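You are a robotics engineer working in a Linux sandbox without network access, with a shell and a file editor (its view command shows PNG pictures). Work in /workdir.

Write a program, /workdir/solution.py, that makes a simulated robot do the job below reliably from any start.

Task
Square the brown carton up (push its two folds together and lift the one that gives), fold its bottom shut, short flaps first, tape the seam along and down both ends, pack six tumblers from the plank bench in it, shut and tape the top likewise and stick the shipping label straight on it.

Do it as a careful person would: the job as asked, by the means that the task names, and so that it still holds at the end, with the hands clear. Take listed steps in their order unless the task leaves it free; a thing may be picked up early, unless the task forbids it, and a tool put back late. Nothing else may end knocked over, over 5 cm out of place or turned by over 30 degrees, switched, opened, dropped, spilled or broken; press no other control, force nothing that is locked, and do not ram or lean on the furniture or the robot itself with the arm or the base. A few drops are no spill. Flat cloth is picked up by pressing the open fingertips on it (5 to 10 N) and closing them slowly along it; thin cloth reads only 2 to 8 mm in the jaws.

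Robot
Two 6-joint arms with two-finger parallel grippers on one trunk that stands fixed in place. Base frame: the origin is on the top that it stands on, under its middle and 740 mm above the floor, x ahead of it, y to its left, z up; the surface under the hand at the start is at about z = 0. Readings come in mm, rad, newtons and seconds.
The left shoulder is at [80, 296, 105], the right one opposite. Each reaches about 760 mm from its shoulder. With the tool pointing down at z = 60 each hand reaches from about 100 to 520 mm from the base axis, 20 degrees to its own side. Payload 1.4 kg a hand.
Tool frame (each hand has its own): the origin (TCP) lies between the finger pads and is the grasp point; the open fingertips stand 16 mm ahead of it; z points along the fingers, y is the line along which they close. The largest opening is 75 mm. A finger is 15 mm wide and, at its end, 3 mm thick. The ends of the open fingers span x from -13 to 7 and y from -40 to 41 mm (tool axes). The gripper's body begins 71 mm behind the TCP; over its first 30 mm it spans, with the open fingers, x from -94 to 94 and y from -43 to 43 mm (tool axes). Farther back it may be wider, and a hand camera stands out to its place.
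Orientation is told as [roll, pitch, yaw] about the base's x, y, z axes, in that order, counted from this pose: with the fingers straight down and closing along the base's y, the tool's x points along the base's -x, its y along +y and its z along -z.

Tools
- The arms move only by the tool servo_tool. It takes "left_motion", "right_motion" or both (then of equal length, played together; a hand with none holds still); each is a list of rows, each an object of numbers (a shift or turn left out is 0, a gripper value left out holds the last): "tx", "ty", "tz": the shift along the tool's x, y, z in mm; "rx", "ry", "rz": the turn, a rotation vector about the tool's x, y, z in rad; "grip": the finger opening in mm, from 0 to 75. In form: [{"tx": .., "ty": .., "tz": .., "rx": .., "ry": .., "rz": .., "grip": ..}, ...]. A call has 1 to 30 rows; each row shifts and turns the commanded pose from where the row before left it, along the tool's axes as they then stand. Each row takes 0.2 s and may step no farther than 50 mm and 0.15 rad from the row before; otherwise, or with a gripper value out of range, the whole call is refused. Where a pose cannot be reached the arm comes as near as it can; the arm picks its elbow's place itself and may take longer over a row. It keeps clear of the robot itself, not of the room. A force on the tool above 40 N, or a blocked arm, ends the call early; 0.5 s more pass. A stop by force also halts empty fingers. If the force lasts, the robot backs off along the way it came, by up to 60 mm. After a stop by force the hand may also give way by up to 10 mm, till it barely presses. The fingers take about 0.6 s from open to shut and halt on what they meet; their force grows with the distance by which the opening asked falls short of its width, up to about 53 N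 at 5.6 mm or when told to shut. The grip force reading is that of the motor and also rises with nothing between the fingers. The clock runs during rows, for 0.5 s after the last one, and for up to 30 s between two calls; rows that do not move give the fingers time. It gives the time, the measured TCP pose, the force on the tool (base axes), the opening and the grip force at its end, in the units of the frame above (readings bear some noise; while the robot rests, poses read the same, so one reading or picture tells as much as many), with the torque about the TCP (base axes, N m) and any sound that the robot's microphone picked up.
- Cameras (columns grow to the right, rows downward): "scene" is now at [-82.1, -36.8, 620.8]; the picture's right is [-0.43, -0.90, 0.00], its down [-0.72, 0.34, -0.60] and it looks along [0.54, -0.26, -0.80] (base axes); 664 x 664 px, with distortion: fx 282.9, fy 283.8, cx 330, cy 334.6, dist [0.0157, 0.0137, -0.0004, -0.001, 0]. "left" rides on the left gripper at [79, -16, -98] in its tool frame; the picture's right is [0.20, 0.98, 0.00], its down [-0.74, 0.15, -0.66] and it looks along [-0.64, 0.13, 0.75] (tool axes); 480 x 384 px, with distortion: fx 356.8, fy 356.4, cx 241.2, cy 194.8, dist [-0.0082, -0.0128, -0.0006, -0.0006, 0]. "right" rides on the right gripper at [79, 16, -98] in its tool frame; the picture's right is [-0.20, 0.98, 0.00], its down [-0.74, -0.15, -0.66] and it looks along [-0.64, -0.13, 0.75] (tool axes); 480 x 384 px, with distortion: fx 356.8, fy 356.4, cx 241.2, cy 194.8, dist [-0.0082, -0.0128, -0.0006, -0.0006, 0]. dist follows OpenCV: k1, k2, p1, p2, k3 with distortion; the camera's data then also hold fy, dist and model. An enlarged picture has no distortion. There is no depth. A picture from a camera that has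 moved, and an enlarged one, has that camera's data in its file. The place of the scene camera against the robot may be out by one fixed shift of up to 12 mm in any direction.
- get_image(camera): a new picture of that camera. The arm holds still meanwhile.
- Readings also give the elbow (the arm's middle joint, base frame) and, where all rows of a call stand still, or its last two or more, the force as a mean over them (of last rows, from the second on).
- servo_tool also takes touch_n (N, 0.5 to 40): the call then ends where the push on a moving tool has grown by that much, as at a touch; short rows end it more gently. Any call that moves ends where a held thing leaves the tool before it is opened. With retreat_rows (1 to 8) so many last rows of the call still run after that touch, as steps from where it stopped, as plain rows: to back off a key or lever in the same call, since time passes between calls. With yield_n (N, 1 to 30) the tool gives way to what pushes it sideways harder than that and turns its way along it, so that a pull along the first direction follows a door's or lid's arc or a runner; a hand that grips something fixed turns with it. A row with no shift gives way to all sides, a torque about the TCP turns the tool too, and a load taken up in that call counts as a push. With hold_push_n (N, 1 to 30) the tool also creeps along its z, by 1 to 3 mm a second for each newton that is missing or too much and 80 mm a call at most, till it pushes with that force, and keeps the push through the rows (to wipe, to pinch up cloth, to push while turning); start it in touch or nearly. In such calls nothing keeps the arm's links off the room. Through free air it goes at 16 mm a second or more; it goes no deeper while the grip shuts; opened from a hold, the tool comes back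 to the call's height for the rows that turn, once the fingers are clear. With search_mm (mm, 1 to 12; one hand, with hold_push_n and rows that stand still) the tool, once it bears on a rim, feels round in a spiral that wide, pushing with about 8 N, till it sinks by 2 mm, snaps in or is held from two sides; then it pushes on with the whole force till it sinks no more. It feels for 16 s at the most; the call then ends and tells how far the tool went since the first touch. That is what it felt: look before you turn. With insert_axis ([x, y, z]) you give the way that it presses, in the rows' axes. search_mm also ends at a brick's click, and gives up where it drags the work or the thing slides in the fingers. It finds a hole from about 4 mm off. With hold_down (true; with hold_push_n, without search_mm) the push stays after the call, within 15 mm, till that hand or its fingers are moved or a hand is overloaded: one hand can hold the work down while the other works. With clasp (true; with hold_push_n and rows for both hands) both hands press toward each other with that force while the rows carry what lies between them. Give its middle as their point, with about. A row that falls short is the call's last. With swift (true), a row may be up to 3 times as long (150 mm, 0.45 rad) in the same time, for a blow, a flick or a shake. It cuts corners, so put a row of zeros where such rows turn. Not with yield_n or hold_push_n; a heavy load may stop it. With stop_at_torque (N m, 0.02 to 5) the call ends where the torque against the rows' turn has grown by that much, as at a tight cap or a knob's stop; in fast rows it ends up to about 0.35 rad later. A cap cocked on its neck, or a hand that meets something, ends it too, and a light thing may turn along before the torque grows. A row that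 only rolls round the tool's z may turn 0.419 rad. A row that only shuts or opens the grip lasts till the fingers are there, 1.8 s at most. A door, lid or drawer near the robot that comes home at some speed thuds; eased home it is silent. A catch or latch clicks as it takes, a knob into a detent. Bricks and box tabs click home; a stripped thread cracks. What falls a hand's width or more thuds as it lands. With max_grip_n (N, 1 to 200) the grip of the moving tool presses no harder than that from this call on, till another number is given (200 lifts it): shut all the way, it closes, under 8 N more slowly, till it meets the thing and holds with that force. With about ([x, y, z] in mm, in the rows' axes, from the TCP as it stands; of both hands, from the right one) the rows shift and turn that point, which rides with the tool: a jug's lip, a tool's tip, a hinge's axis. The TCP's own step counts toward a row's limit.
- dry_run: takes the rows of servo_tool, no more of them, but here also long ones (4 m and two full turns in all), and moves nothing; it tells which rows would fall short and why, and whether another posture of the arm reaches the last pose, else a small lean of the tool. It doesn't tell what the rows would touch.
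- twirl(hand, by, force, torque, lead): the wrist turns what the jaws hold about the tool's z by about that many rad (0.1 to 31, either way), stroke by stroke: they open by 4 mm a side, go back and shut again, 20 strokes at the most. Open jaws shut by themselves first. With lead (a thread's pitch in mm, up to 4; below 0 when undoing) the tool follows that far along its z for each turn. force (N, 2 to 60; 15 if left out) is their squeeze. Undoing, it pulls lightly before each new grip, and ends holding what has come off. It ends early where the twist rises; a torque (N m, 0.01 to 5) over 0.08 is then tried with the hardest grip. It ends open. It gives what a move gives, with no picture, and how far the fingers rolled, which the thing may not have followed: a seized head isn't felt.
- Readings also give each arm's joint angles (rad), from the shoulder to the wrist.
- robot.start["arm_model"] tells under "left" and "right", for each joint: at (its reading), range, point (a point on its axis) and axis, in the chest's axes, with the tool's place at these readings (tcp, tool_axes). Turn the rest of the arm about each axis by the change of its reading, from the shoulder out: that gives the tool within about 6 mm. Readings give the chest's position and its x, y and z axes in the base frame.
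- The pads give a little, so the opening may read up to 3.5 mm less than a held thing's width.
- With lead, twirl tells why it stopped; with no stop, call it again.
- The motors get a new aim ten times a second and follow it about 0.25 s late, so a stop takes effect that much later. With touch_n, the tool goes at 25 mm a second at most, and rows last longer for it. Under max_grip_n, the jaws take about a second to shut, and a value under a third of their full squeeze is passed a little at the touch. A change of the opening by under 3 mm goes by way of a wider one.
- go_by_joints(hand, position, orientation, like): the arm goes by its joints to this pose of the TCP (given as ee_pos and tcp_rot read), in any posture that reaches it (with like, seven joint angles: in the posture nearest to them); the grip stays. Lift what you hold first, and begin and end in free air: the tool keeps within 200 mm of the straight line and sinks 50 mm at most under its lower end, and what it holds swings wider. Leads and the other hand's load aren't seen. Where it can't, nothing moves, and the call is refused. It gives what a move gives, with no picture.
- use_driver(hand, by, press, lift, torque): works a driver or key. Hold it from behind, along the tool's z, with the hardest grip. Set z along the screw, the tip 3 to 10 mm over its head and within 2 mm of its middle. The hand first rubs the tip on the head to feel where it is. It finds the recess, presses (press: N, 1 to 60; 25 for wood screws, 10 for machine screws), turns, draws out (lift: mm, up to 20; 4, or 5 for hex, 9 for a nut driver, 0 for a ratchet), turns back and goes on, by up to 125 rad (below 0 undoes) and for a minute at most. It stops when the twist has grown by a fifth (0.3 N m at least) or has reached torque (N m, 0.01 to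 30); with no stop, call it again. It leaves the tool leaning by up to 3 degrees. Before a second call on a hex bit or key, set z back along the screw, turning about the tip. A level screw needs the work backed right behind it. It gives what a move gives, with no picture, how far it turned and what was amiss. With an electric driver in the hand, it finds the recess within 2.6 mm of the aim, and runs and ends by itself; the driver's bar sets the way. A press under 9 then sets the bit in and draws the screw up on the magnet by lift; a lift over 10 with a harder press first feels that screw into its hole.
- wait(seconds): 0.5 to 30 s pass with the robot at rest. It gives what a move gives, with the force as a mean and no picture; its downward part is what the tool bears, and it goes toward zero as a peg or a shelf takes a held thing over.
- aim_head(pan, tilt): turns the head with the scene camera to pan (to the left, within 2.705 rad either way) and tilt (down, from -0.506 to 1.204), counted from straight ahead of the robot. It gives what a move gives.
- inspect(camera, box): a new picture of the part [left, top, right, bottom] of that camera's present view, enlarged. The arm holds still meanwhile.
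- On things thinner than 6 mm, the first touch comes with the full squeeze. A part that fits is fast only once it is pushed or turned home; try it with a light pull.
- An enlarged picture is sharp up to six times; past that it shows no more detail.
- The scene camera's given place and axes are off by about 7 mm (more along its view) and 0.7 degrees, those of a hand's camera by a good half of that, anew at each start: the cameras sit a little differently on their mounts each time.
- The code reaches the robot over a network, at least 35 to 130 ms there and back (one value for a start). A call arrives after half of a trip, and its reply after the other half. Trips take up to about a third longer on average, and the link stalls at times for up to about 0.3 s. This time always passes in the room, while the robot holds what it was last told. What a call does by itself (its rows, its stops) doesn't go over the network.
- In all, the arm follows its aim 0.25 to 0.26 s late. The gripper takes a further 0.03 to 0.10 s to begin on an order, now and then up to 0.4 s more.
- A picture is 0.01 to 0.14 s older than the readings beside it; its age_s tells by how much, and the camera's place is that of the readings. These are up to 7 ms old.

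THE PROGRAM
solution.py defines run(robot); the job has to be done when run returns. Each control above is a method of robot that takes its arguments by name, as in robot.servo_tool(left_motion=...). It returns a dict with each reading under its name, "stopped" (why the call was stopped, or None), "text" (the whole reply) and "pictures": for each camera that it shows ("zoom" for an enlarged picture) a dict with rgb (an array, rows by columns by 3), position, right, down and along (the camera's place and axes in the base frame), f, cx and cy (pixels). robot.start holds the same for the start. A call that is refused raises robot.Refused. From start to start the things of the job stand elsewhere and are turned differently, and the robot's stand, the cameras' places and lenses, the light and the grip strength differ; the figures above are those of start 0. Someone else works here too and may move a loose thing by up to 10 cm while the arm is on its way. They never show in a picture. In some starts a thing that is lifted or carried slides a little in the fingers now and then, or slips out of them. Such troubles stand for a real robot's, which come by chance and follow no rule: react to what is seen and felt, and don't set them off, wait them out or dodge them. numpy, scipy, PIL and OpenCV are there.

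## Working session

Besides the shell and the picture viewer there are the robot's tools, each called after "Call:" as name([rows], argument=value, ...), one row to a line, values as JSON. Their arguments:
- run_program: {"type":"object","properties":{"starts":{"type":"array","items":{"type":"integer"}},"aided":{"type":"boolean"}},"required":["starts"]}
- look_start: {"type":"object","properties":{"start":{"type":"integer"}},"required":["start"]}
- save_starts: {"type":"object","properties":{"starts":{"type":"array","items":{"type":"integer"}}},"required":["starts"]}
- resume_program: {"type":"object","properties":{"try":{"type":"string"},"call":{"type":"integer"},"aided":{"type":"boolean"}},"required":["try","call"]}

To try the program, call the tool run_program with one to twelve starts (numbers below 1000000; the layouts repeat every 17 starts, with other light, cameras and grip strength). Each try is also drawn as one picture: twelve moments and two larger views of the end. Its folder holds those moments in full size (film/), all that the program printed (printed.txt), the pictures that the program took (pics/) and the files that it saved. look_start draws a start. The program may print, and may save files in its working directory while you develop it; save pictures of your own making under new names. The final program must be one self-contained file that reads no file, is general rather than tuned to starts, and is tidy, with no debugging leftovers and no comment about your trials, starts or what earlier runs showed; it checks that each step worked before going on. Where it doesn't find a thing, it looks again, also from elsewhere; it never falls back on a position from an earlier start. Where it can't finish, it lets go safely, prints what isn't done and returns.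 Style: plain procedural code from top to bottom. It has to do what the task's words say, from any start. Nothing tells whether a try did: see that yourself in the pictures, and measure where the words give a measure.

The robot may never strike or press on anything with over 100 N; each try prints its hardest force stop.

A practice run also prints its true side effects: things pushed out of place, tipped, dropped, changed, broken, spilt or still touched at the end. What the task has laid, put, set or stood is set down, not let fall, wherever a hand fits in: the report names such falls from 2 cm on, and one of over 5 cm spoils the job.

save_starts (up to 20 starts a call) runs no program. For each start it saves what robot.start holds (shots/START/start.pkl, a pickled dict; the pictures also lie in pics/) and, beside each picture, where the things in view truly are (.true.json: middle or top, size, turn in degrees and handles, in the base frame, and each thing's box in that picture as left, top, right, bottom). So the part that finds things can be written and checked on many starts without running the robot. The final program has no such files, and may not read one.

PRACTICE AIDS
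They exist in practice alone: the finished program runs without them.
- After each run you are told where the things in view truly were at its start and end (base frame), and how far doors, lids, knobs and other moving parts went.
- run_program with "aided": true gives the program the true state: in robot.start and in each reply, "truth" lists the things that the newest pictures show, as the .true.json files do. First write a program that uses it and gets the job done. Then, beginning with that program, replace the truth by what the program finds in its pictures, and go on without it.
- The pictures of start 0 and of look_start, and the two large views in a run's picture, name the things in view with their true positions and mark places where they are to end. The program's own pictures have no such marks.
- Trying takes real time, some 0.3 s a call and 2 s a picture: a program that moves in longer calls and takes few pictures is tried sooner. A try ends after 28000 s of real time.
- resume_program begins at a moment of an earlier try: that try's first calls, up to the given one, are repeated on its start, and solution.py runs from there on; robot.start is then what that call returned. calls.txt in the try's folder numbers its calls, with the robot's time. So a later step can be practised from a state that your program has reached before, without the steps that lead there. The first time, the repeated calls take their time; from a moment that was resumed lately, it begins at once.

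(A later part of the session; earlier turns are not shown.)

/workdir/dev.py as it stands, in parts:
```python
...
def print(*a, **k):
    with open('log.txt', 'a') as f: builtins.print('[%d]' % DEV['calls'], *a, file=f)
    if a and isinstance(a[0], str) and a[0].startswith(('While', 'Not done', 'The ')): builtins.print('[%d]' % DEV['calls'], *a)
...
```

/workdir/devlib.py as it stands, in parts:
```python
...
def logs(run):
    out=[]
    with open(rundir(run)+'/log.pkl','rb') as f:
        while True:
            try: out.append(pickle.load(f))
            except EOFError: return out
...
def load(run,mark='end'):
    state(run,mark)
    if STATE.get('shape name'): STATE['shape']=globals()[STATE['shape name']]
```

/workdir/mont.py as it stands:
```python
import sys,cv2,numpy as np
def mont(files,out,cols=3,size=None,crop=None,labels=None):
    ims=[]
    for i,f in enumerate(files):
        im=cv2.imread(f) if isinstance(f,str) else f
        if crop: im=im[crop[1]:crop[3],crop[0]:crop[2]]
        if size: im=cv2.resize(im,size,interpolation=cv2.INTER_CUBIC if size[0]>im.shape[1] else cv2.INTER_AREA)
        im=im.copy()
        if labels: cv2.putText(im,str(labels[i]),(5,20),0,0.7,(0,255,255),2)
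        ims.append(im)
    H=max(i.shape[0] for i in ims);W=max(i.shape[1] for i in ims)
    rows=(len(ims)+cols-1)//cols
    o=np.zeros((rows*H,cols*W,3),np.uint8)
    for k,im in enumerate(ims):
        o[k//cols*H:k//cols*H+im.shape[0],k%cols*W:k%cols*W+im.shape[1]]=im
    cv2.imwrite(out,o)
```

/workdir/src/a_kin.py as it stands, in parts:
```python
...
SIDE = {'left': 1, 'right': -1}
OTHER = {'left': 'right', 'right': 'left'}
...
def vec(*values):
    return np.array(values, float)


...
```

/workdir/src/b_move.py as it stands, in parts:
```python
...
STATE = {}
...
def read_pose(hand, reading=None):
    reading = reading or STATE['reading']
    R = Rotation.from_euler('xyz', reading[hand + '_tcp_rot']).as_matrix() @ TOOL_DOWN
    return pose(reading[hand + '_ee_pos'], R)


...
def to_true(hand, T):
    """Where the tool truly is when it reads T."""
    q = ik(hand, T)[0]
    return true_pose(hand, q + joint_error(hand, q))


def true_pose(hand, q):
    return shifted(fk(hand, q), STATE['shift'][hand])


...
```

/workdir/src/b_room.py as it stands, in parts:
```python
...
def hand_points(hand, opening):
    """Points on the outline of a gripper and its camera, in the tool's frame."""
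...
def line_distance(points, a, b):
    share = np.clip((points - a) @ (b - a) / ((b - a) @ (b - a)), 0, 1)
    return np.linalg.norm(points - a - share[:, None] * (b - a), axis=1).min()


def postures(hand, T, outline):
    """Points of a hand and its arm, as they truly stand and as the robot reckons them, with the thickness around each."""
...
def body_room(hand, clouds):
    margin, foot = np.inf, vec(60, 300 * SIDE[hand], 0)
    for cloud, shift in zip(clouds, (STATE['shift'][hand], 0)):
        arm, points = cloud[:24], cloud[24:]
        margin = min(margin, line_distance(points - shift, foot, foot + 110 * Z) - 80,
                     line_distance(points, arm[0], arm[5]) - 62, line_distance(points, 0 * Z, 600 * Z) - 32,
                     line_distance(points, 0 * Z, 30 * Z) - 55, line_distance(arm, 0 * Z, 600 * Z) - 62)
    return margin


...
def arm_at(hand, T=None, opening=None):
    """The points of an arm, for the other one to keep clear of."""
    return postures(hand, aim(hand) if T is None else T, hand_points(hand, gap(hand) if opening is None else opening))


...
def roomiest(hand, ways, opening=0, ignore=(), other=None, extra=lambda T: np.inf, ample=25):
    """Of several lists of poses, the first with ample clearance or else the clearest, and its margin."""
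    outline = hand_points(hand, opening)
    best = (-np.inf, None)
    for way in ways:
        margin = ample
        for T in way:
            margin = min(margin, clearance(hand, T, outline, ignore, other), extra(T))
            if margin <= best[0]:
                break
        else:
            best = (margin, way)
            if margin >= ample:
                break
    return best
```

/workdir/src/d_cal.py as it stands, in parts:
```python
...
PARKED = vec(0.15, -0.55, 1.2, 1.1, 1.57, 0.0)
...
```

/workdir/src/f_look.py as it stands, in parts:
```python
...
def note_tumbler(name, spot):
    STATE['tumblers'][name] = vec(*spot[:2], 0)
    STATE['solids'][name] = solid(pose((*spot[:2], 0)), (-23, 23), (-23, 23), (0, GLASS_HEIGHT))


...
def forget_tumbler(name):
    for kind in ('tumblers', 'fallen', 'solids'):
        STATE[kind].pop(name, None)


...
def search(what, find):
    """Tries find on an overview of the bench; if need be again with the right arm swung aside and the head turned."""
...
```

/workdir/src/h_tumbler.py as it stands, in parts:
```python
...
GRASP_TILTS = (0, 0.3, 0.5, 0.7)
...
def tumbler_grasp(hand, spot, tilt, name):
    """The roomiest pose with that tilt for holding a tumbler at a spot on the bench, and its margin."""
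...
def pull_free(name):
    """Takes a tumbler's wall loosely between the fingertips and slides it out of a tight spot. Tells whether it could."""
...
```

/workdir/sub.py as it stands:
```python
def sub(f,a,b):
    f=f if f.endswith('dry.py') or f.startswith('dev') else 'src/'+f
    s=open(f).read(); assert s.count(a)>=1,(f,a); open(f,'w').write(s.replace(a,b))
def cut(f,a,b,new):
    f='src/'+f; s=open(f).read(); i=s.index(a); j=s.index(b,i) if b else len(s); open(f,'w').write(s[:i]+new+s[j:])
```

View /workdir/v/a.png

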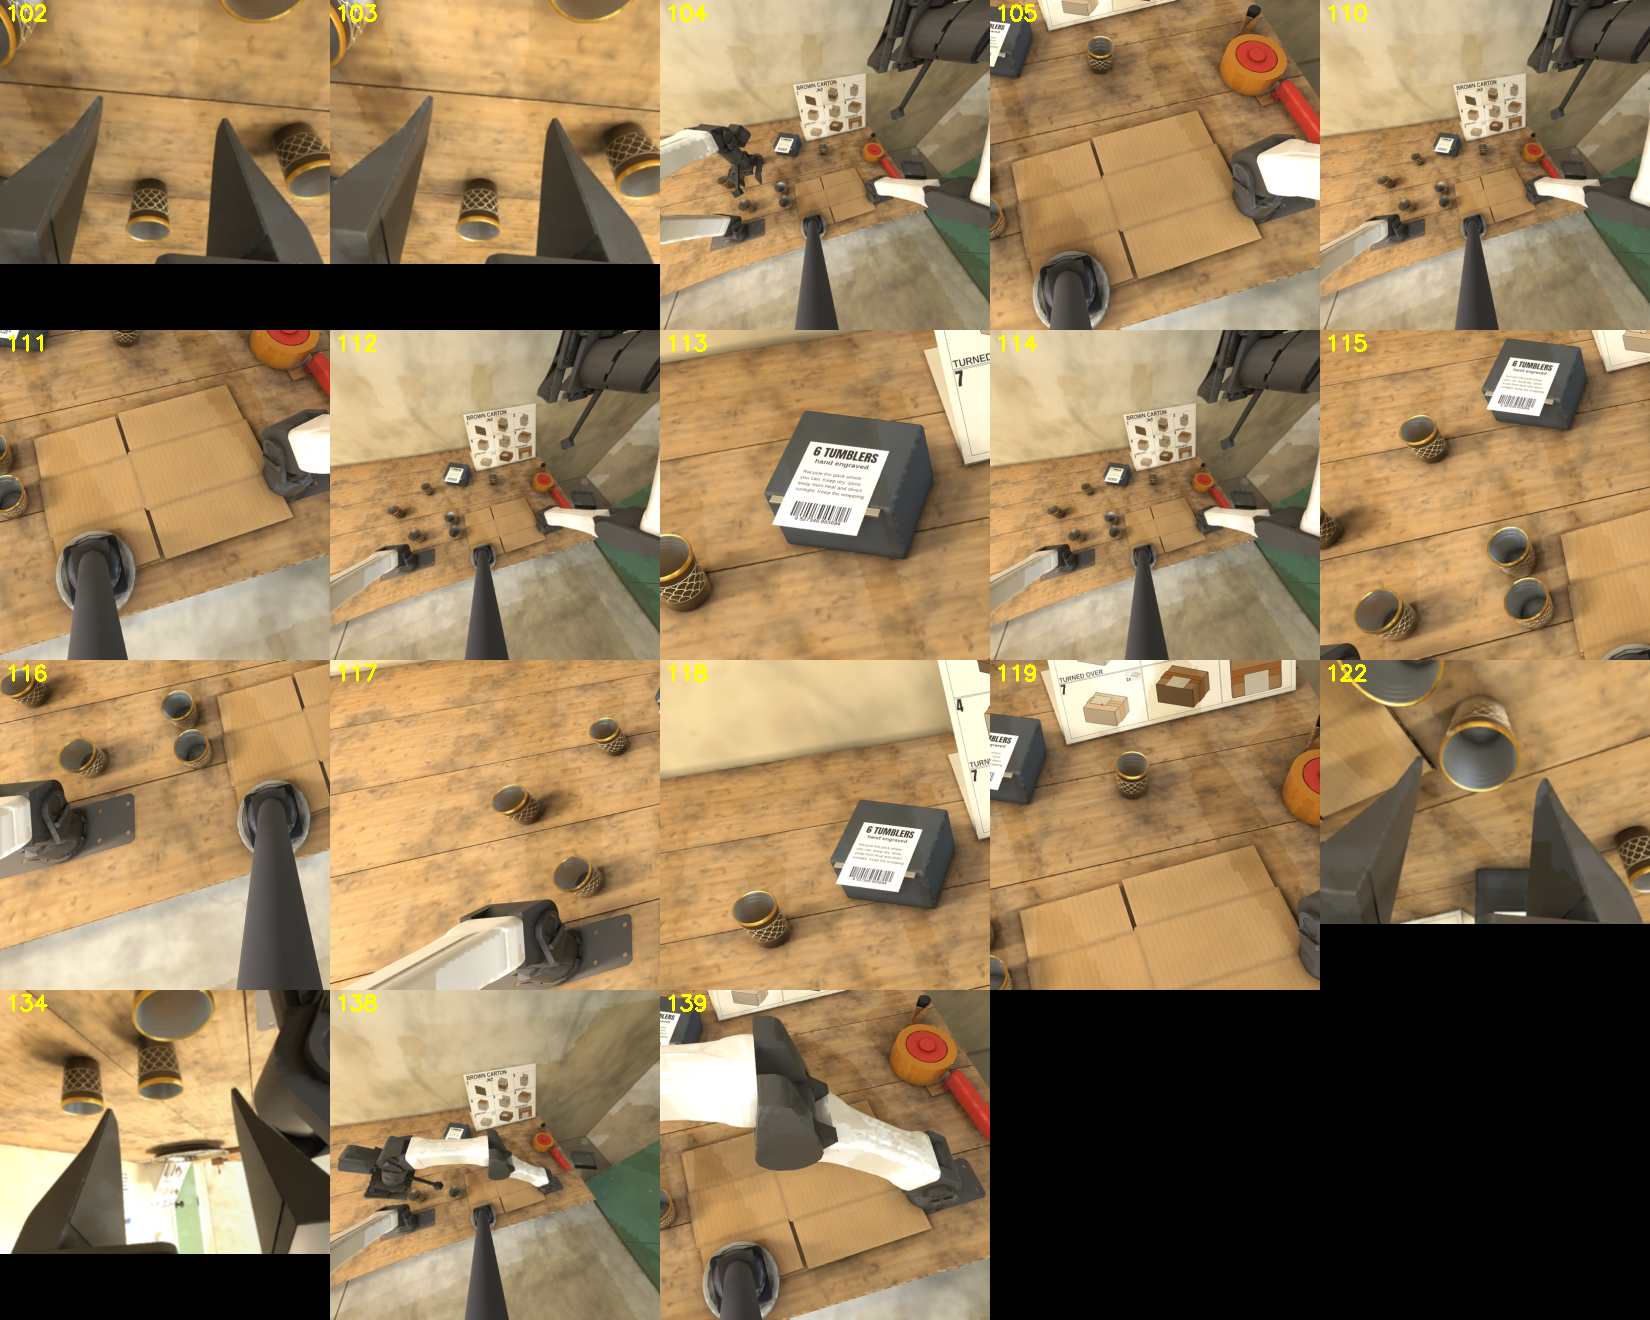

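```bash
cd /workdir && grep -n "^PARKED\|^AWAY" src/*.py; grep -n "roomiest(" src/*.py | cut -c1-150; cat > t.py <<'E'
from devlib import *
load('099_start1','trouble2')
for n,cmd,r in logs('099_start1'):
    if n in (131,133,135):
        T=to_true('right',read_pose('right',r)); o=hand_points('right',68); clouds,thick=postures('right',T,o); other=arm_at('left')
        foot=vec(60,300,0)
        D=cdist(clouds[1],other[0][1])-thick[:,None]-other[1]; i,j=np.unravel_index(D.argmin(),D.shape)
        print(n,D.min(),i,j,clouds[1][i],other[0][1][j],o[i-24],line_distance(clouds[1][24:],foot,foot+110*Z))
E
python3 t.py
```

```text
src/d_cal.py:6:PARKED = vec(0.15, -0.55, 1.2, 1.1, 1.57, 0.0)
src/d_cal.py:7:AWAY = vec(-1.8, 0.4, 1.2, 1.2, 1.57, 0.0)
src/b_room.py:164:def roomiest(hand, ways, opening=0, ignore=(), other=None, extra=lambda T: np.inf, ample=25):
src/g_shift.py:43:    return roomiest('right', ways(), 75, ['carton'], ample=18)
src/g_shift.py:67:    return roomiest(hand, ([raised(hand, at(start, 25, lean), up), at(start, 14, lean), at(start, 0, lean),
src/h_tumbler.py:25:    margin, way = roomiest(hand, ([T, raised(hand, T, 25), raised(hand, T, 65)] for T in grasps
src/h_tumbler.py:101:    margin, way = roomiest(hand, ([T, raised(hand, T, 30), raised(hand, T, 70)] for T in poses
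src/h_tumbler.py:113:        if (reach_margin(hand, shifted(T, 10 * Z)) > 0.1 and roomiest(hand, [[T, raised(hand, T, 65)]], 68, [name])[0] > 10
src/h_tumbler.py:153:        if (roomiest(hand, [way], 20, [name])[0] > 4 and sweep_room(frames_along([pose(spot), pose(spot + shift)], 20), tumbler_o
src/i_turn.py:111:        return roomiest(hand, ways, 30, ['carton'], ample=18)[1][0]
src/j_flaps.py:84:    margin, poses = roomiest(hand, ([carton @ fingers_at((0, side * (72 - inward), 95 + z), R) for inward, z in spots[:5]]
src/k_tape.py:15:    return roomiest('right', [[grasp, raised('right', grasp, 100)]], GUN_OPENING, GUN_PARTS)[0]
src/k_tape.py:94:        if (plan and roomiest('right', [plan[0]], plan[1], GUN_PARTS)[0] > 2
src/k_tape.py:229:    margin, way = roomiest('left', ways, opening, ['carton'], extra=lambda T: pushing_room('left', T, -PALM_PUSH * Z, opening))
src/l_label.py:26:    return roomiest(hand, ([fingers_at(apply(spot, (x, 0, z)), R) for x in alongs for z in (35, 0)] for R in turns),
src/l_label.py:43:            picking, pick = roomiest(hand, ways, 30, ['label', 'feeder'], ample=limit)
src/l_label.py:48:                laying, lay = roomiest(hand, [laying_poses(spot, azimuth, up, pitch)], 0, ample=picking)
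131 15.070055796922269 25 0 [119.23 271.48 125.33] [ 79.74 296.77 105.1 ] [ 7. 36. 16.] 67.49970834344616
133 14.143636193254011 25 0 [119.42 270.79 121.38] [ 79.74 296.77 105.1 ] [ 7. 36. 16.] 67.18035235730198
135 13.45758243800853 25 0 [118.92 270.55 120.04] [ 79.74 296.77 105.1 ] [ 7. 36. 16.] 66.63326505031797
```

```bash
cd /workdir && cat > t.py <<'E'
from sub import sub, cut
sub('b_room.py',"""    margin, foot = np.inf, vec(60, 300 * SIDE[hand], 0)
""","""    margin, feet = np.inf, (vec(60, 300, 0), vec(60, -300, 0))
""")
sub('b_room.py',"line_distance(points - shift, foot, foot + 110 * Z) - 80,","*(line_distance(points - shift, foot, foot + 110 * Z) - 80 for foot in feet),")
sub('b_room.py','''and its margin."""
    outline = hand_points(hand, opening)
    best = (-np.inf, None)
    for way in ways:''','''and its margin. The other arm
    counts as parked unless it is given."""
    outline, other = hand_points(hand, opening), other or arm_at(OTHER[hand], true_pose(OTHER[hand], PARKED))
    best = (-np.inf, None)
    for way in ways:''')
E
python3 t.py; cat > t2.py <<'E'
from devlib import *
import builtins
load('099_start1','trouble2')
for n in list(STATE['tumblers']): forget_tumbler(n)
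STATE['solids']={}
class Ok(Exception): pass
def park(*a): raise Ok
print=lambda *a:None
xs=list(range(-20,260,20))[int(sys.argv[1])::2]
for x in xs:
    row=''
    for y in range(500,-1,-20):
        if np.hypot(x-60,y-300)<70 or np.hypot(x,y)<65: row+=' '; continue
        note_tumbler('t',vec(x,y,0))
        c=next((h[0] for tilt in GRASP_TILTS for h in SIDE if tumbler_grasp(h,vec(x,y,0),tilt,'t')[0]>3),None)
        if not c:
            try: c='#' if not pull_free('t') else '?'
            except Ok: c='p'
        row+=c
    builtins.print('%4d'%x,row)
E
export OMP_NUM_THREADS=1 OPENBLAS_NUM_THREADS=1; time (python3 t2.py 0 > /tmp/a0 & python3 t2.py 1 > /tmp/a1; wait); sort -nr /tmp/a0 /tmp/a1; python3 - <<'E'
import re,glob,numpy as np
for d in sorted(glob.glob('/workdir/runs/0[89]*/log.txt')):
    L=open(d).read().split('\n')
    for i,l in enumerate(L):
        if 'not where it was' in l:
            m=re.search(r'take (\w+) \[ *(\S+) +(\S+)\]',L[i-1]); t=next((x for x in L[i:] if 'tumblers [[' in x),None); prev=[x for x in L[:i] if 'tumblers [[' in x or 'relocate' in x]
            if m and t:
                p=np.array([float(m.group(2)),float(m.group(3))]); T=np.array(eval(t[t.index('[['):t.index(']]')+2]))
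                known=np.array([list(map(float,k)) for x in prev for k in re.findall(r'\[ *(-?\d+\.\d*),? +(-?\d+\.\d*)\]',x)])
                new=[q for q in T if np.linalg.norm(known-q,axis=1).min()>14]
                print(d[14:-8],p,[(q,round(np.linalg.norm(q-p))) for q in new][:2],end='; ')
E
```

```text
pull free left [-20. 380.   0.] [ 0. 40.  0.]
pull free left [  0. 380.   0.] [-20.    34.64   0.  ]
   tight way right 34 3 [-40, 59]
   tight way right 34 3 [-40, 59]
081_start9 [209. 302.] []; 082_start0 [ 350. -255.] [(array([ 420., -322.]), 97)]; 082_start1 [225. 220.] [(array([292., 153.]), 95)]; 084_start10 [301. -44.] [(array([369., -17.]), 73)]; 085_start0 [ 314. -141.] [(array([ 253., -114.]), 67)]; 085_start6 [  18. -127.] []; 088_start7 [ 424. -277.] [(array([ 364., -340.]), 87)]; 088_start7 [ 310. -277.] []; 092_start1 [196. 365.] [(array([196., 284.]), 81)]; 092_start7 [ 308. -275.] [(array([ 343., -210.]), 74)]; 093_start22 [239. -88.] [(array([ 300., -146.]), 84)]; 093_start23 [  16. -125.] []; 093_start23 [  16. -125.] []; 093_start23 [  16. -125.] []; 093_start27 [304. -45.] []; 095_start42 [ 294. -144.] [(array([ 304., -242.]), 99)]; 095_start44 [381. 139.] [(array([407.,  68.]), 76)]; 096_start36 [337.  96.] [(array([431.,  70.]), 98)]; 096_start47 [ 295. -262.] [(array([ 310., -209.]), 55)]; 096_start48 [240. -88.] [(array([196., -46.]), 61)]; 096_start50 [475. -96.] [(array([ 572., -115.]), 99)]; 096_start61 [272. 144.] []; 099_start1 [226. 220.] [(array([151., 260.]), 85)]; 099_start60 [277. 167.] [(array([357., 145.]), 83)]; 099_start78 [518. -62.] []; Traceback (most recent call last):
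  File "/workdir/t2.py", line 17, in <module>
    try: c='#' if not pull_free('t') else '?'
                      ~~~~~~~~~^^^^^
  File "<string>", line 1782, in pull_free
  File "<string>", line 575, in park
  File "<string>", line 567, in travel
  File "<string>", line 313, in play
KeyError: 'robot'
Traceback (most recent call last):
  File "/workdir/t2.py", line 17, in <module>
    try: c='#' if not pull_free('t') else '?'
                      ~~~~~~~~~^^^^^
  File "<string>", line 1782, in pull_free
  File "<string>", line 575, in park
  File "<string>", line 567, in travel
  File "<string>", line 313, in play
KeyError: 'robot'

real	0m0.558s
user	0m0.975s
sys	0m0.059s
```

```bash
cd /workdir; ls; wc -l src/*.py; cat build.py; cat t2.py
```

```text
__pycache__
b
build.py
calib0.py
calib1.py
cam.py
dd
dev.py
dev_old.py
devlib.py
dry.py
dry_old.py
e.py
e_full.py
e_gun.py
kin.py
layouts.pkl
mc
mont.py
mot.py
o
pickcal.py
pics
plan.py
runs
sheet.py
shots
solution.py
src
src_old
start0
sub.py
t.py
t2.py
v
woods.pkl
   161 src/a_kin.py
   253 src/b_move.py
   179 src/b_room.py
   110 src/c_cam.py
    90 src/d_cal.py
   381 src/e_see.py
    85 src/e_see2.py
   209 src/f_look.py
   158 src/g_shift.py
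   266 src/h_tumbler.py
   162 src/i_turn.py
   110 src/j_flaps.py
   346 src/k_tape.py
   111 src/l_label.py
   275 src/z_job.py
  2896 total
import sys,glob
src=''.join(open(f).read() for f in sorted(glob.glob('/workdir/src/*.py')))
if sys.argv[1]=='final':
    src='\n'.join(l for l in src.split('\n') if '# DEV' not in l)
else:
    src=src.replace('\ndef run(robot)','\ndef final_run(robot)')+'\n'+open('/workdir/dev.py').read()+'\n'+open(sys.argv[1]).read()
compile(src,'solution.py','exec')
open('/workdir/solution.py','w').write(src)
from devlib import *
import builtins
load('099_start1','trouble2')
for n in list(STATE['tumblers']): forget_tumbler(n)
STATE['solids']={}
class Ok(Exception): pass
def park(*a): raise Ok
print=lambda *a:None
xs=list(range(-20,260,20))[int(sys.argv[1])::2]
for x in xs:
    row=''
    for y in range(500,-1,-20):
        if np.hypot(x-60,y-300)<70 or np.hypot(x,y)<65: row+=' '; continue
        note_tumbler('t',vec(x,y,0))
        c=next((h[0] for tilt in GRASP_TILTS for h in SIDE if tumbler_grasp(h,vec(x,y,0),tilt,'t')[0]>3),None)
        if not c:
            try: c='#' if not pull_free('t') else '?'
            except Ok: c='p'
        row+=c
    builtins.print('%4d'%x,row)
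```

```bash
cd /workdir; cat src/h_tumbler.py; cat src/b_room.py
```

```text
# ---------------------------------------------------------------- tumblers

GLASS_GRIP = 49.0
GRASP_TILTS = (0, 0.3, 0.5, 0.7)
RIGHTING = [(np.pi, 0.9), (0, -0.6), (np.pi, 0.72)]
ROW_Y = 39.0


def from_under_label(spot):
    """The shift that takes a tumbler at that spot out from under the label, which overhangs its feeder."""
    if 'label' not in STATE['solids']:
        return 0 * Z
    shifts = (far * rz(heading)[:, 0] for far in (0, 6, 12, 18, 100) for heading in np.arange(12) * np.pi / 6)
    return next(shift for shift in shifts if solid_distance(vec(*spot[:2], 5) + shift, STATE['solids']['label']) > 32)


def tumbler_grasp(hand, spot, tilt, name):
    """The roomiest pose with that tilt for holding a tumbler at a spot on the bench, and its margin."""
    if np.linalg.norm(from_under_label(spot)) > 20:
        return -np.inf, None
    grasps = (pose((*spot[:2], GLASS_GRIP), leaning(bearing(spot, hand) + turn, tilt))
              for turn in np.radians([0, 20, -20, 40, -40, 60, -60, 80, -80, 100, -100]))
    margin, way = roomiest(hand, ([T, raised(hand, T, 25), raised(hand, T, 65)] for T in grasps
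                                  if reach_margin(hand, shifted(T, 12 * Z)) > 0.05), 68, [name], ample=14)
    return margin, way and way[0]


def grippable(name):
    return any(tumbler_grasp(hand, STATE['tumblers'][name], tilt, name)[0] > 3 for tilt in GRASP_TILTS for hand in SIDE)


def confirm_tumbler(hand, spot):
    """How far off its spot the hand's camera sees the tumbler under it. A place that surprises has to show in two
    pictures. Seen at a flat angle, a rim that seems nearer or farther is rather higher or lower."""
    (x, y), expected = spot[:2], 0 * Z
    for _ in range(2):
        view = look(hand)
        rims = tumblers_in(view, (x - 18, x + 18, y - 18, y + 18), hidden=5)
        off = min((vec(*(rim - (x, y)), 0) for score, rim in rims if score > 0.45), default=1e3 * X, key=np.linalg.norm)
        sight = unit(vec(x, y, GLASS_HEIGHT) - view['T'][:3, 3])
        off = off - sight * (off @ sight) * np.clip((0.75 + sight[2]) / 0.3, 0, 0.9)
        print('take', hand, spot[:2].round(), off.round(1), sight[2].round(2))  # DEV
        if np.linalg.norm(off - expected) < 4 and np.linalg.norm(off) < 15:
            return off
        expected = off
    raise Trouble('a tumbler is not where it was')


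def grip_tumbler(hand, name, grasp, frame, rest):
    """Grips the tumbler that has that pose, and lifts it. With the hand at rest, it would stand on the bench."""
    move(step=15, **{hand: [raised(hand, grasp, 30), grasp]})
    if not 38 < set_grip(hand, 0, max_grip_n=15) < 54:
        set_grip(hand, 68)
        raise Trouble('the fingers have missed a tumbler')
    forget_tumbler(name)
    STATE['holding'][hand] = (name, rest, rest[2, 3] + (inverse(frame) @ where(hand))[2, 3] - (inverse(frame) @ grasp)[2, 3])
    STATE['held'][hand] = apply(inverse(grasp) @ frame, tumbler_outline(6))
    out = shifted(grasp, from_under_label(frame[:3, 3]))
    move(step=20, **{hand: [raised(hand, out, up) for up in (6, 30, 65)]})


def take_tumbler(hand, name, grasp):
    travel({hand: 68}, **{hand: raised(hand, grasp, 65)})
    move(step=20, **{hand: raised(hand, grasp, 40)})
    off = confirm_tumbler(hand, grasp[:3, 3])
    grip_tumbler(hand, name, shifted(grasp, off), pose(grasp[:3, 3] * [1, 1, 0] + off), shifted(grasp, off * [1, 1, 0]))


def let_go(hand, opening):
    del STATE['holding'][hand]
    STATE['held'][hand], STATE['load'][hand] = np.zeros((0, 3)), (0, None)
    set_grip(hand, opening)


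def put_tumbler(hand, spot):
    name, _, height = STATE['holding'][hand]
    spot = shifted(spot, (height - spot[2, 3]) * Z)
    travel(**{hand: raised(hand, spot, 65)})
    move(step=15, **{hand: [raised(hand, spot, 30), raised(hand, spot, 8), shifted(spot, -3 * Z)]})
    here = where(hand)
    let_go(hand, 68)
    note_tumbler(name, here[:3, 3])
    move(step=20, **{hand: [raised(hand, spot, 30), raised(hand, spot, 65)]})


def free_spots(name, zones):
    """Places on the bench where a tumbler would stand clear of the zones and of everything else."""
    grid, free = (a[::4, ::4] for a in STATE['wood'])
    spots = grid[(free > 40) & (grid[..., 0] > 100) & (grid[..., 0] < 560) & (np.abs(grid[..., 1]) < 520)]
    for margin, box in [(35, zone) for zone in zones] + [(58, box) for n, box in STATE['solids'].items() if n != name]:
        spots = spots[solid_distance(spots + 10 * Z, box) > margin]
    return spots


def side_grasps(hand, frame, name, tilts):
    """The roomiest of these (turn, tilt) for gripping a fallen tumbler across: the margin and the hand's pose."""
    heading, middle = np.arctan2(frame[1, 2], frame[0, 2]), apply(frame, 42 * Z) + 2 * Z
    poses = (pose(middle, leaning(heading + turn, tilt)) for turn, tilt in tilts)
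    margin, way = roomiest(hand, ([T, raised(hand, T, 30), raised(hand, T, 70)] for T in poses
                                  if reach_margin(hand, shifted(T, 10 * Z)) > 0.07), 68, [name], ample=10)
    return margin, way and way[0]


def resting_pose(hand, name, hold, upright):
    """Where the hand that holds a fallen tumbler so can stand it on the bench, or else lay it down so that a hand can."""
    frame = STATE['fallen'][name]
    spots = sorted(free_spots(name, []), key=lambda spot: abs(base_distance(hand, spot) - 400) + np.linalg.norm(spot - frame[:3, 3]) / 3)
    for spot, yaw in itertools.product(spots[:80:2], range(0, 360, 30)):
        there = place(*spot[:2], yaw) @ (np.eye(4) if upright else pose((-29, 0, frame[2, 3]), ry(1.48)))
        T = there @ hold
        if (reach_margin(hand, shifted(T, 10 * Z)) > 0.1 and roomiest(hand, [[T, raised(hand, T, 65)]], 68, [name])[0] > 10
                and (upright or any(side_grasps(h, there, name, RIGHTING)[0] >= 10 for h in SIDE))):
            return T
    return None


def stand_up(name):
    """Grips a fallen tumbler across, the hand tilted along it, and turns it upright. Where no such grip has room, it is
    first laid down elsewhere."""
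    frame = STATE['fallen'][name]
    for tilts, hand in itertools.product((RIGHTING, [(turn, tilt) for tilt in (0, 0.35, 0.7) for turn in (np.pi, 0)]), SIDE):
        margin, grasp = side_grasps(hand, frame, name, tilts)
        rest = resting_pose(hand, name, inverse(frame) @ grasp, tilts is RIGHTING) if margin > 2 else None
        if rest is not None:
            print('stand up', hand, tilts is RIGHTING, margin)  # DEV
            park(OTHER[hand])
            travel({hand: 72}, **{hand: raised(hand, grasp, 70)})
            grip_tumbler(hand, name, grasp, frame, rest)
            return put_tumbler(hand, rest)
    raise Trouble('no hand can stand a fallen tumbler up')


def gather_tumblers():
    """Finds the tumblers that are not packed yet, and stands up any that has fallen over."""
    for _ in range(6):
        see_tumblers()
        if not STATE['fallen']:
            return
        STATE['missed'] = True
        stand_up(next(iter(STATE['fallen'])))
    raise Trouble('a tumbler does not stay upright')


def pull_free(name):
    """Takes a tumbler's wall loosely between the fingertips and slides it out of a tight spot. Tells whether it could."""
    spot, boxes = STATE['tumblers'][name], [box for other, box in STATE['solids'].items() if other != name]
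    for far, heading, hand, turn in itertools.product((40, 70), np.radians(np.arange(0, 360, 30)), SIDE, (np.pi / 2, -np.pi / 2)):
        shift = far * rz(heading)[:, 0]
        fork = fingers_at(spot + 22 * unit(shift) + 56 * Z, leaning(heading + turn, 0), vec(-5, 0, 0))
        way = [raised(hand, fork, 60), shifted(fork, 20 * Z), fork, shifted(fork, shift), shifted(fork, shift + 20 * Z)]
        if (roomiest(hand, [way], 20, [name])[0] > 4 and sweep_room(frames_along([pose(spot), pose(spot + shift)], 20), tumbler_outline(12), boxes) > 12
                and max(tumbler_grasp(hand, spot + shift, tilt, name)[0] for tilt in GRASP_TILTS[:2]) > 10):
            print('pull free', hand, spot, shift)  # DEV
            park(OTHER[hand])
            travel({hand: 68}, **{hand: way[0]})
            fix = confirm_tumbler(hand, spot)
            way = [shifted(T, fix) for T in way]
            set_grip(hand, 20, max_grip_n=200)
            move(step=10, **{hand: way[1:3]})
            set_grip(hand, 8)
            move(step=6, **{hand: way[3]})
            set_grip(hand, 18)
            move(step=10, **{hand: [way[4], raised(hand, way[4], 40)]})
            note_tumbler(name, spot + fix + shift)
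            return True
    return False


def relocate(name, spots, takers=()):
    """Moves a tumbler to the first of these spots that a hand can set it down on, and from which these takers can
    grip it upright. Tells whether there was one."""
    for needed in (10, 3):
        grasps = [(h, tilt, *tumbler_grasp(h, STATE['tumblers'][name], tilt, name)) for tilt in GRASP_TILTS for h in SIDE]
        grasps = [grasp for grasp in grasps if grasp[2] > needed]
        for spot in spots if grasps else ():
            for hand, tilt, _, grasp in grasps:
                margin, there = tumbler_grasp(hand, spot, tilt, name)
                if margin > needed and all(tumbler_grasp(h, spot, 0, name)[0] > needed for h in takers):
                    print('relocate', hand, tilt, spot[:2])  # DEV
                    park(OTHER[hand])
                    take_tumbler(hand, name, grasp)
                    put_tumbler(hand, there)
                    return True
    return False


def clear_tumblers(zones):
    """Sets the tumblers that stand in these zones aside, if possible where the hands that will pack them reach well."""
    def blocking():
        return [n for n, spot in STATE['tumblers'].items() if min(solid_distance(spot + 10 * Z, zone) for zone in zones) < 30]

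    def best_spots(name):
        aside = [spot for n, spot in STATE['tumblers'].items() if n not in blocking()]
        short = [h for h in ('right', 'left') if sum(base_distance(h, spot) < 440 for spot in aside) < 3] or ['left']
        return sorted(free_spots(name, zones), key=lambda spot: np.linalg.norm(spot - STATE['tumblers'][name]) + 3 * min(
            max(0, base_distance(h, spot) - 435) + 30 * k for k, h in enumerate(short)))

    while names := sorted(blocking(), key=lambda n: -STATE['tumblers'][n][0]):
        if not any(relocate(name, best_spots(name)) for name in names) and not any(pull_free(name) for name in names if not grippable(name)):
            raise Trouble('a tumbler cannot be moved out of the way')
    park('left', 'right')


def well_path(hand, x, y, heights):
    """Poses above one another in the open carton, tilted only as far as the wrist needs at each height."""
    path = []
    for z in heights:
        poses = [STATE['carton'] @ pose((x, y, z), leaning(-SIDE[hand] * np.pi / 2, tilt)) for tilt in np.arange(0, 0.9, 0.04)]
        path.append(next((T for T in poses if reach_margin(hand, T) > 0.05), poses[0]))
    return path


def shove_tumbler(hand, end):
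    """With shut fingers, pushes the last tumbler of the hand's row into the corner at that end."""
    y = ROW_Y * SIDE[hand]
    set_grip(hand, 0, max_grip_n=200)
    move(step=15, **{hand: well_path(hand, -14 * end, y, (120, 56))})
    steer(hand, well_path(hand, 46 * end, y, (56,))[0], within=3, step=6, axes=(1, 1, 0))
    print('   shoved', tip_in(STATE['carton'], hand).round())  # DEV
    move(step=20, **{hand: well_path(hand, 25 * end, y, (70, 120, 155, 185, 215, 245))})


def pack_tumbler(hand):
    """Sets the held tumbler down in the hand's own row: the first two on the short flaps, whence they go into the
    corners, the third between them."""
    end = (1, -1, 0)[STATE['packed'].count(hand)]
    seat = (9 if end else 5) + STATE['holding'][hand][2]
    path = well_path(hand, 44 * end, ROW_Y * SIDE[hand], (245, 215, 185, 155, 120, seat + 10, seat - 3))
    confirm_carton()
    travel(**{hand: path[0]})
    width = gap(hand)
    move(step=15, **{hand: path[1:]})
    above = where(hand)[2, 3] - seat
    print('   packed', hand, tip_in(STATE['carton'], hand, (0, 0, 0)).round(), round(above), gap(hand))  # DEV
    if above > 12 or gap(hand) < width - 3:
        move(step=15, **{hand: path[4::-1]})
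        raise Trouble('a tumbler does not go down to the floor of the carton')
    let_go(hand, 56)
    STATE['packed'].append(hand)
    move(step=15, **{hand: path[4]})
    if end:
        shove_tumbler(hand, end)
    else:
        move(step=20, **{hand: path[3::-1]})


def pack_next():
    """Packs one tumbler, or else moves one to where a hand whose row isn't full can grip it upright."""
    hands = [h for h in ('right', 'left') if STATE['packed'].count(h) < 3]
    options = [(base_distance(OTHER[h], spot), h, name, *tumbler_grasp(h, spot, 0, name))
               for h in hands for name, spot in STATE['tumblers'].items()]
    options = [option for option in options if option[3] > 5]
    if options:
        _, hand, name, _, grasp = max(options, key=lambda option: option[0])
        park(OTHER[hand])
        take_tumbler(hand, name, grasp)
        pack_tumbler(hand)
        park(hand)
        see_carton()
    elif not any(relocate(name, sorted(free_spots(name, []), key=lambda s: np.linalg.norm(s - spot)
                                       + 5 * max(0, base_distance(hands[0], s) - 430)), hands[:1])
                 for name, spot in list(STATE['tumblers'].items())):
        if not any(pull_free(name) for name in list(STATE['tumblers']) if not grippable(name)):
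            raise Trouble('no hand can get at a tumbler')


# ---------------------------------------------------------------- room to move

def hand_points(hand, opening):
    """Points on the outline of a gripper and its camera, in the tool's frame."""
    points = []
    for s in (1, -1):
        for x, z, thick in ((7, 16, 2), (-4, 16, 2), (7, -15, 7), (-35, -15, 7), (7, -40, 18), (-62, -42, 18),
                            (-92, -58, 27), (-45, -58, 27), (7, -58, 27)):
            points += [(x, s * opening / 2, z), (x, s * min(opening / 2 + thick, 56), z)]
        points += [(x, s * 43, z) for x in (-92, -45, 5) for z in (-70, -95)]
    points += [(-CRANK + 30 * np.cos(a), 30 * np.sin(a), z) for a in np.arange(8) * np.pi / 4 for z in (-120, -155, -190)]
    side = -16 * SIDE[hand]
    points += [vec(90, side, -116) + 18 * s * axis for s in (1, -1) for axis in np.eye(3)]
    return np.array(points + [(x, side / 2, -123) for x in (10, 35, 60)], float)


def line_distance(points, a, b):
    share = np.clip((points - a) @ (b - a) / ((b - a) @ (b - a)), 0, 1)
    return np.linalg.norm(points - a - share[:, None] * (b - a), axis=1).min()


def postures(hand, T, outline):
    """Points of a hand and its arm, as they truly stand and as the robot reckons them, with the thickness around each."""
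    q = true_joints(hand, T)
    clouds = []
    for angles, shift in ((q, STATE['shift'][hand]), (q - joint_error(hand, q), 0)):
        tool, joints = arm_chain(hand, angles)
        arm = joints[:-1, None] + np.linspace(0, 1, 6)[:, None] * np.diff(joints, axis=0)[:, None]
        clouds.append(np.vstack([arm.reshape(-1, 3), apply(tool, outline)]) + shift)
    return clouds, np.r_[np.full(24, 36), np.zeros(len(outline))]


def body_room(hand, clouds):
    margin, feet = np.inf, (vec(60, 300, 0), vec(60, -300, 0))
    for cloud, shift in zip(clouds, (STATE['shift'][hand], 0)):
        arm, points = cloud[:24], cloud[24:]
        margin = min(margin, *(line_distance(points - shift, foot, foot + 110 * Z) - 80 for foot in feet),
                     line_distance(points, arm[0], arm[5]) - 62, line_distance(points, 0 * Z, 600 * Z) - 32,
                     line_distance(points, 0 * Z, 30 * Z) - 55, line_distance(arm, 0 * Z, 600 * Z) - 62)
    return margin


def bench_room(cloud, outline):
    return min(cloud[24:][outline[:, 2] < -30, 2].min() - 5, cloud[12:24, 2].min() - 45)


def room(hand, T, outline):
    """The least of a pose's margins, in mm: to the bench, to the robot's own body and (scaled) to the joints' limits."""
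    margin = 100 * reach_margin(hand, T)
    if margin < 0:
        return margin
    clouds = postures(hand, T, outline)[0]
    return min(margin, body_room(hand, clouds), bench_room(clouds[0], outline))


def pushing_room(hand, T, push, opening=0):
    """The margin to the robot's own body and to the joints' limits of the aim for a push."""
    T = pushing(hand, T, push)
    return min(100 * reach_margin(hand, T) + 15, body_room(hand, postures(hand, T, hand_points(hand, opening))[0][1:] * 2))


def raised(hand, T, height):
    """The pose that much higher, leaning away from the arm's base as little as the wrist allows."""
    across = unit(np.cross(T[:3, 3] - [60, 300 * SIDE[hand], 0], Z))
    poses = [pose(T[:3, 3] + height * Z, turn_matrix(tilt * across) @ T[:3, :3]) for tilt in np.arange(0, 0.8, 0.04)]
    return max(poses, key=lambda U: min(0.08, reach_margin(hand, U)))


def solid(frame, *spans):
    """A box, given by its spans along the frame's axes."""
    return inverse(frame @ pose(np.mean(spans, 1))), np.ptp(spans, axis=1) / 2


def solid_distance(points, box):
    over = np.abs(apply(box[0], points)) - box[1]
    return np.linalg.norm(np.maximum(over, 0), axis=-1) + np.minimum(over.max(-1), 0)


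def arm_at(hand, T=None, opening=None):
    """The points of an arm, for the other one to keep clear of."""
    return postures(hand, aim(hand) if T is None else T, hand_points(hand, gap(hand) if opening is None else opening))


def clearance(hand, T, outline, ignore=(), other=None, floor=-np.inf):
    """Like room, and also to the things on the bench, to the other arm, and of the lowest point to a floor."""
    margin = 100 * reach_margin(hand, T)
    if margin < 0:
        return margin - 30
    clouds, thick = postures(hand, T, outline)
    margin = min(margin + 15, body_room(hand, clouds), bench_room(clouds[0], outline))
    load = apply(T, STATE['held'][hand])
    points, around = np.vstack([clouds[0], load]), np.r_[thick, np.zeros(len(load))]
    margin = min(margin, points[:, 2].min() - floor)
    for name, box in STATE['solids'].items():
        if name not in ignore:
            margin = min(margin, (solid_distance(points, box) - around).min())
    if other is not None:
        for own, size, theirs in ((points, around, other[0][0]), (clouds[1], thick, other[0][1])):
            margin = min(margin, (cdist(own, theirs) - size[:, None] - other[1]).min() - 10)
    return margin


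def joint_ways(first, last):
    """Lists of joint angles to pass: straight, then more and more raised, then by ever wider detours."""
    yield [first, last]
    lift = vec(0, 1, 1, 1, 1, 0)
    for up, over in sorted(itertools.product((0, 0.3, 0.6, 1), repeat=2), key=sum)[1:]:
        yield [first] + [q + share * lift * (PARKED - q) for q, share in ((first, up), (last, over)) if share] + [last]
    chance = np.random.default_rng(0)
    for spread in np.linspace(0.15, 0.7, 300):
        vias = first + np.outer((0.3, 0.7), last - first) + spread * (chance.normal(size=6) + chance.normal(size=(2, 6)) / 2)
        yield [first, *np.clip(vias, Q_LOW + 0.25, Q_HIGH - 0.25), last]


def plan_way(hand, goal, opening, other):
    """The first of these ways that keeps 25 mm from everything, or as much as its ends allow."""
    outline = hand_points(hand, opening)
    ends = [(T[:3, 3], clearance(hand, T, outline, other=other, floor=0)) for T in (aim(hand), goal)]
    best = (-np.inf,)
    for way in joint_ways(true_joints(hand, aim(hand)), true_joints(hand, goal)):
        spare = least = np.inf
        for q in np.vstack([np.linspace(a, b, 2 + int(np.abs(b - a).max() / 0.07))[1:] for a, b in zip(way, way[1:])]):
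            T = true_pose(hand, q)
            needed = min(25, *(there - 4 + 0.15 * np.linalg.norm(T[:3, 3] - end) for end, there in ends))
            margin = clearance(hand, T, outline, other=other, floor=0)
            spare, least = min(spare, margin - needed), min(least, margin)
            if spare < best[0]:
                break
        best = max(best, (spare, least, way), key=lambda option: option[0])
        if spare >= 0:
            break
    if best[0] < 0 or min(m for _, m in ends) < 8: print('   tight way', hand, round(best[0]), round(best[1]), [round(m) for _, m in ends])  # DEV
    if best[0] < -18 and best[1] < -2:
        raise Trouble('no free way for the %s arm' % hand)
    return joint_path(hand, best[2])


def travel(grips=None, **goals):
    """Takes one hand or both through free air to poses that may lie far off."""
    paths = {}
    for hand, goal in goals.items():
        opening = max((grips or {}).get(hand, 0), gap(hand))
        paths[hand] = plan_way(hand, within_reach(hand, goal), opening, None if OTHER[hand] in goals else arm_at(OTHER[hand]))
    count = max(map(len, paths.values()))
    paths = {h: p + p[-1:] * (count - len(p)) for h, p in paths.items()}
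    if len(paths) == 2 and min(clearance('left', A, hand_points('left', 75), STATE['solids'], arm_at('right', B, 75))
                               for A, B in list(zip(paths['left'], paths['right']))[2:-2] or [goals.values()]) < 0:
        for hand, goal in goals.items():
            travel(grips, **{hand: goal})
    else:
        play(paths, grips)
    for hand in goals:
        realign(hand)


def park(*hands):
    goals = {h: true_pose(h, PARKED) for h in hands if np.abs(true_joints(h, aim(h)) - PARKED).max() > 0.05}
    if goals:
        travel(**goals)


def roomiest(hand, ways, opening=0, ignore=(), other=None, extra=lambda T: np.inf, ample=25):
    """Of several lists of poses, the first with ample clearance or else the clearest, and its margin. The other arm
    counts as parked unless it is given."""
    outline, other = hand_points(hand, opening), other or arm_at(OTHER[hand], true_pose(OTHER[hand], PARKED))
    best = (-np.inf, None)
    for way in ways:
        margin = ample
        for T in way:
            margin = min(margin, clearance(hand, T, outline, ignore, other), extra(T))
            if margin <= best[0]:
                break
        else:
            best = (margin, way)
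            if margin >= ample:
                break
    return best
```

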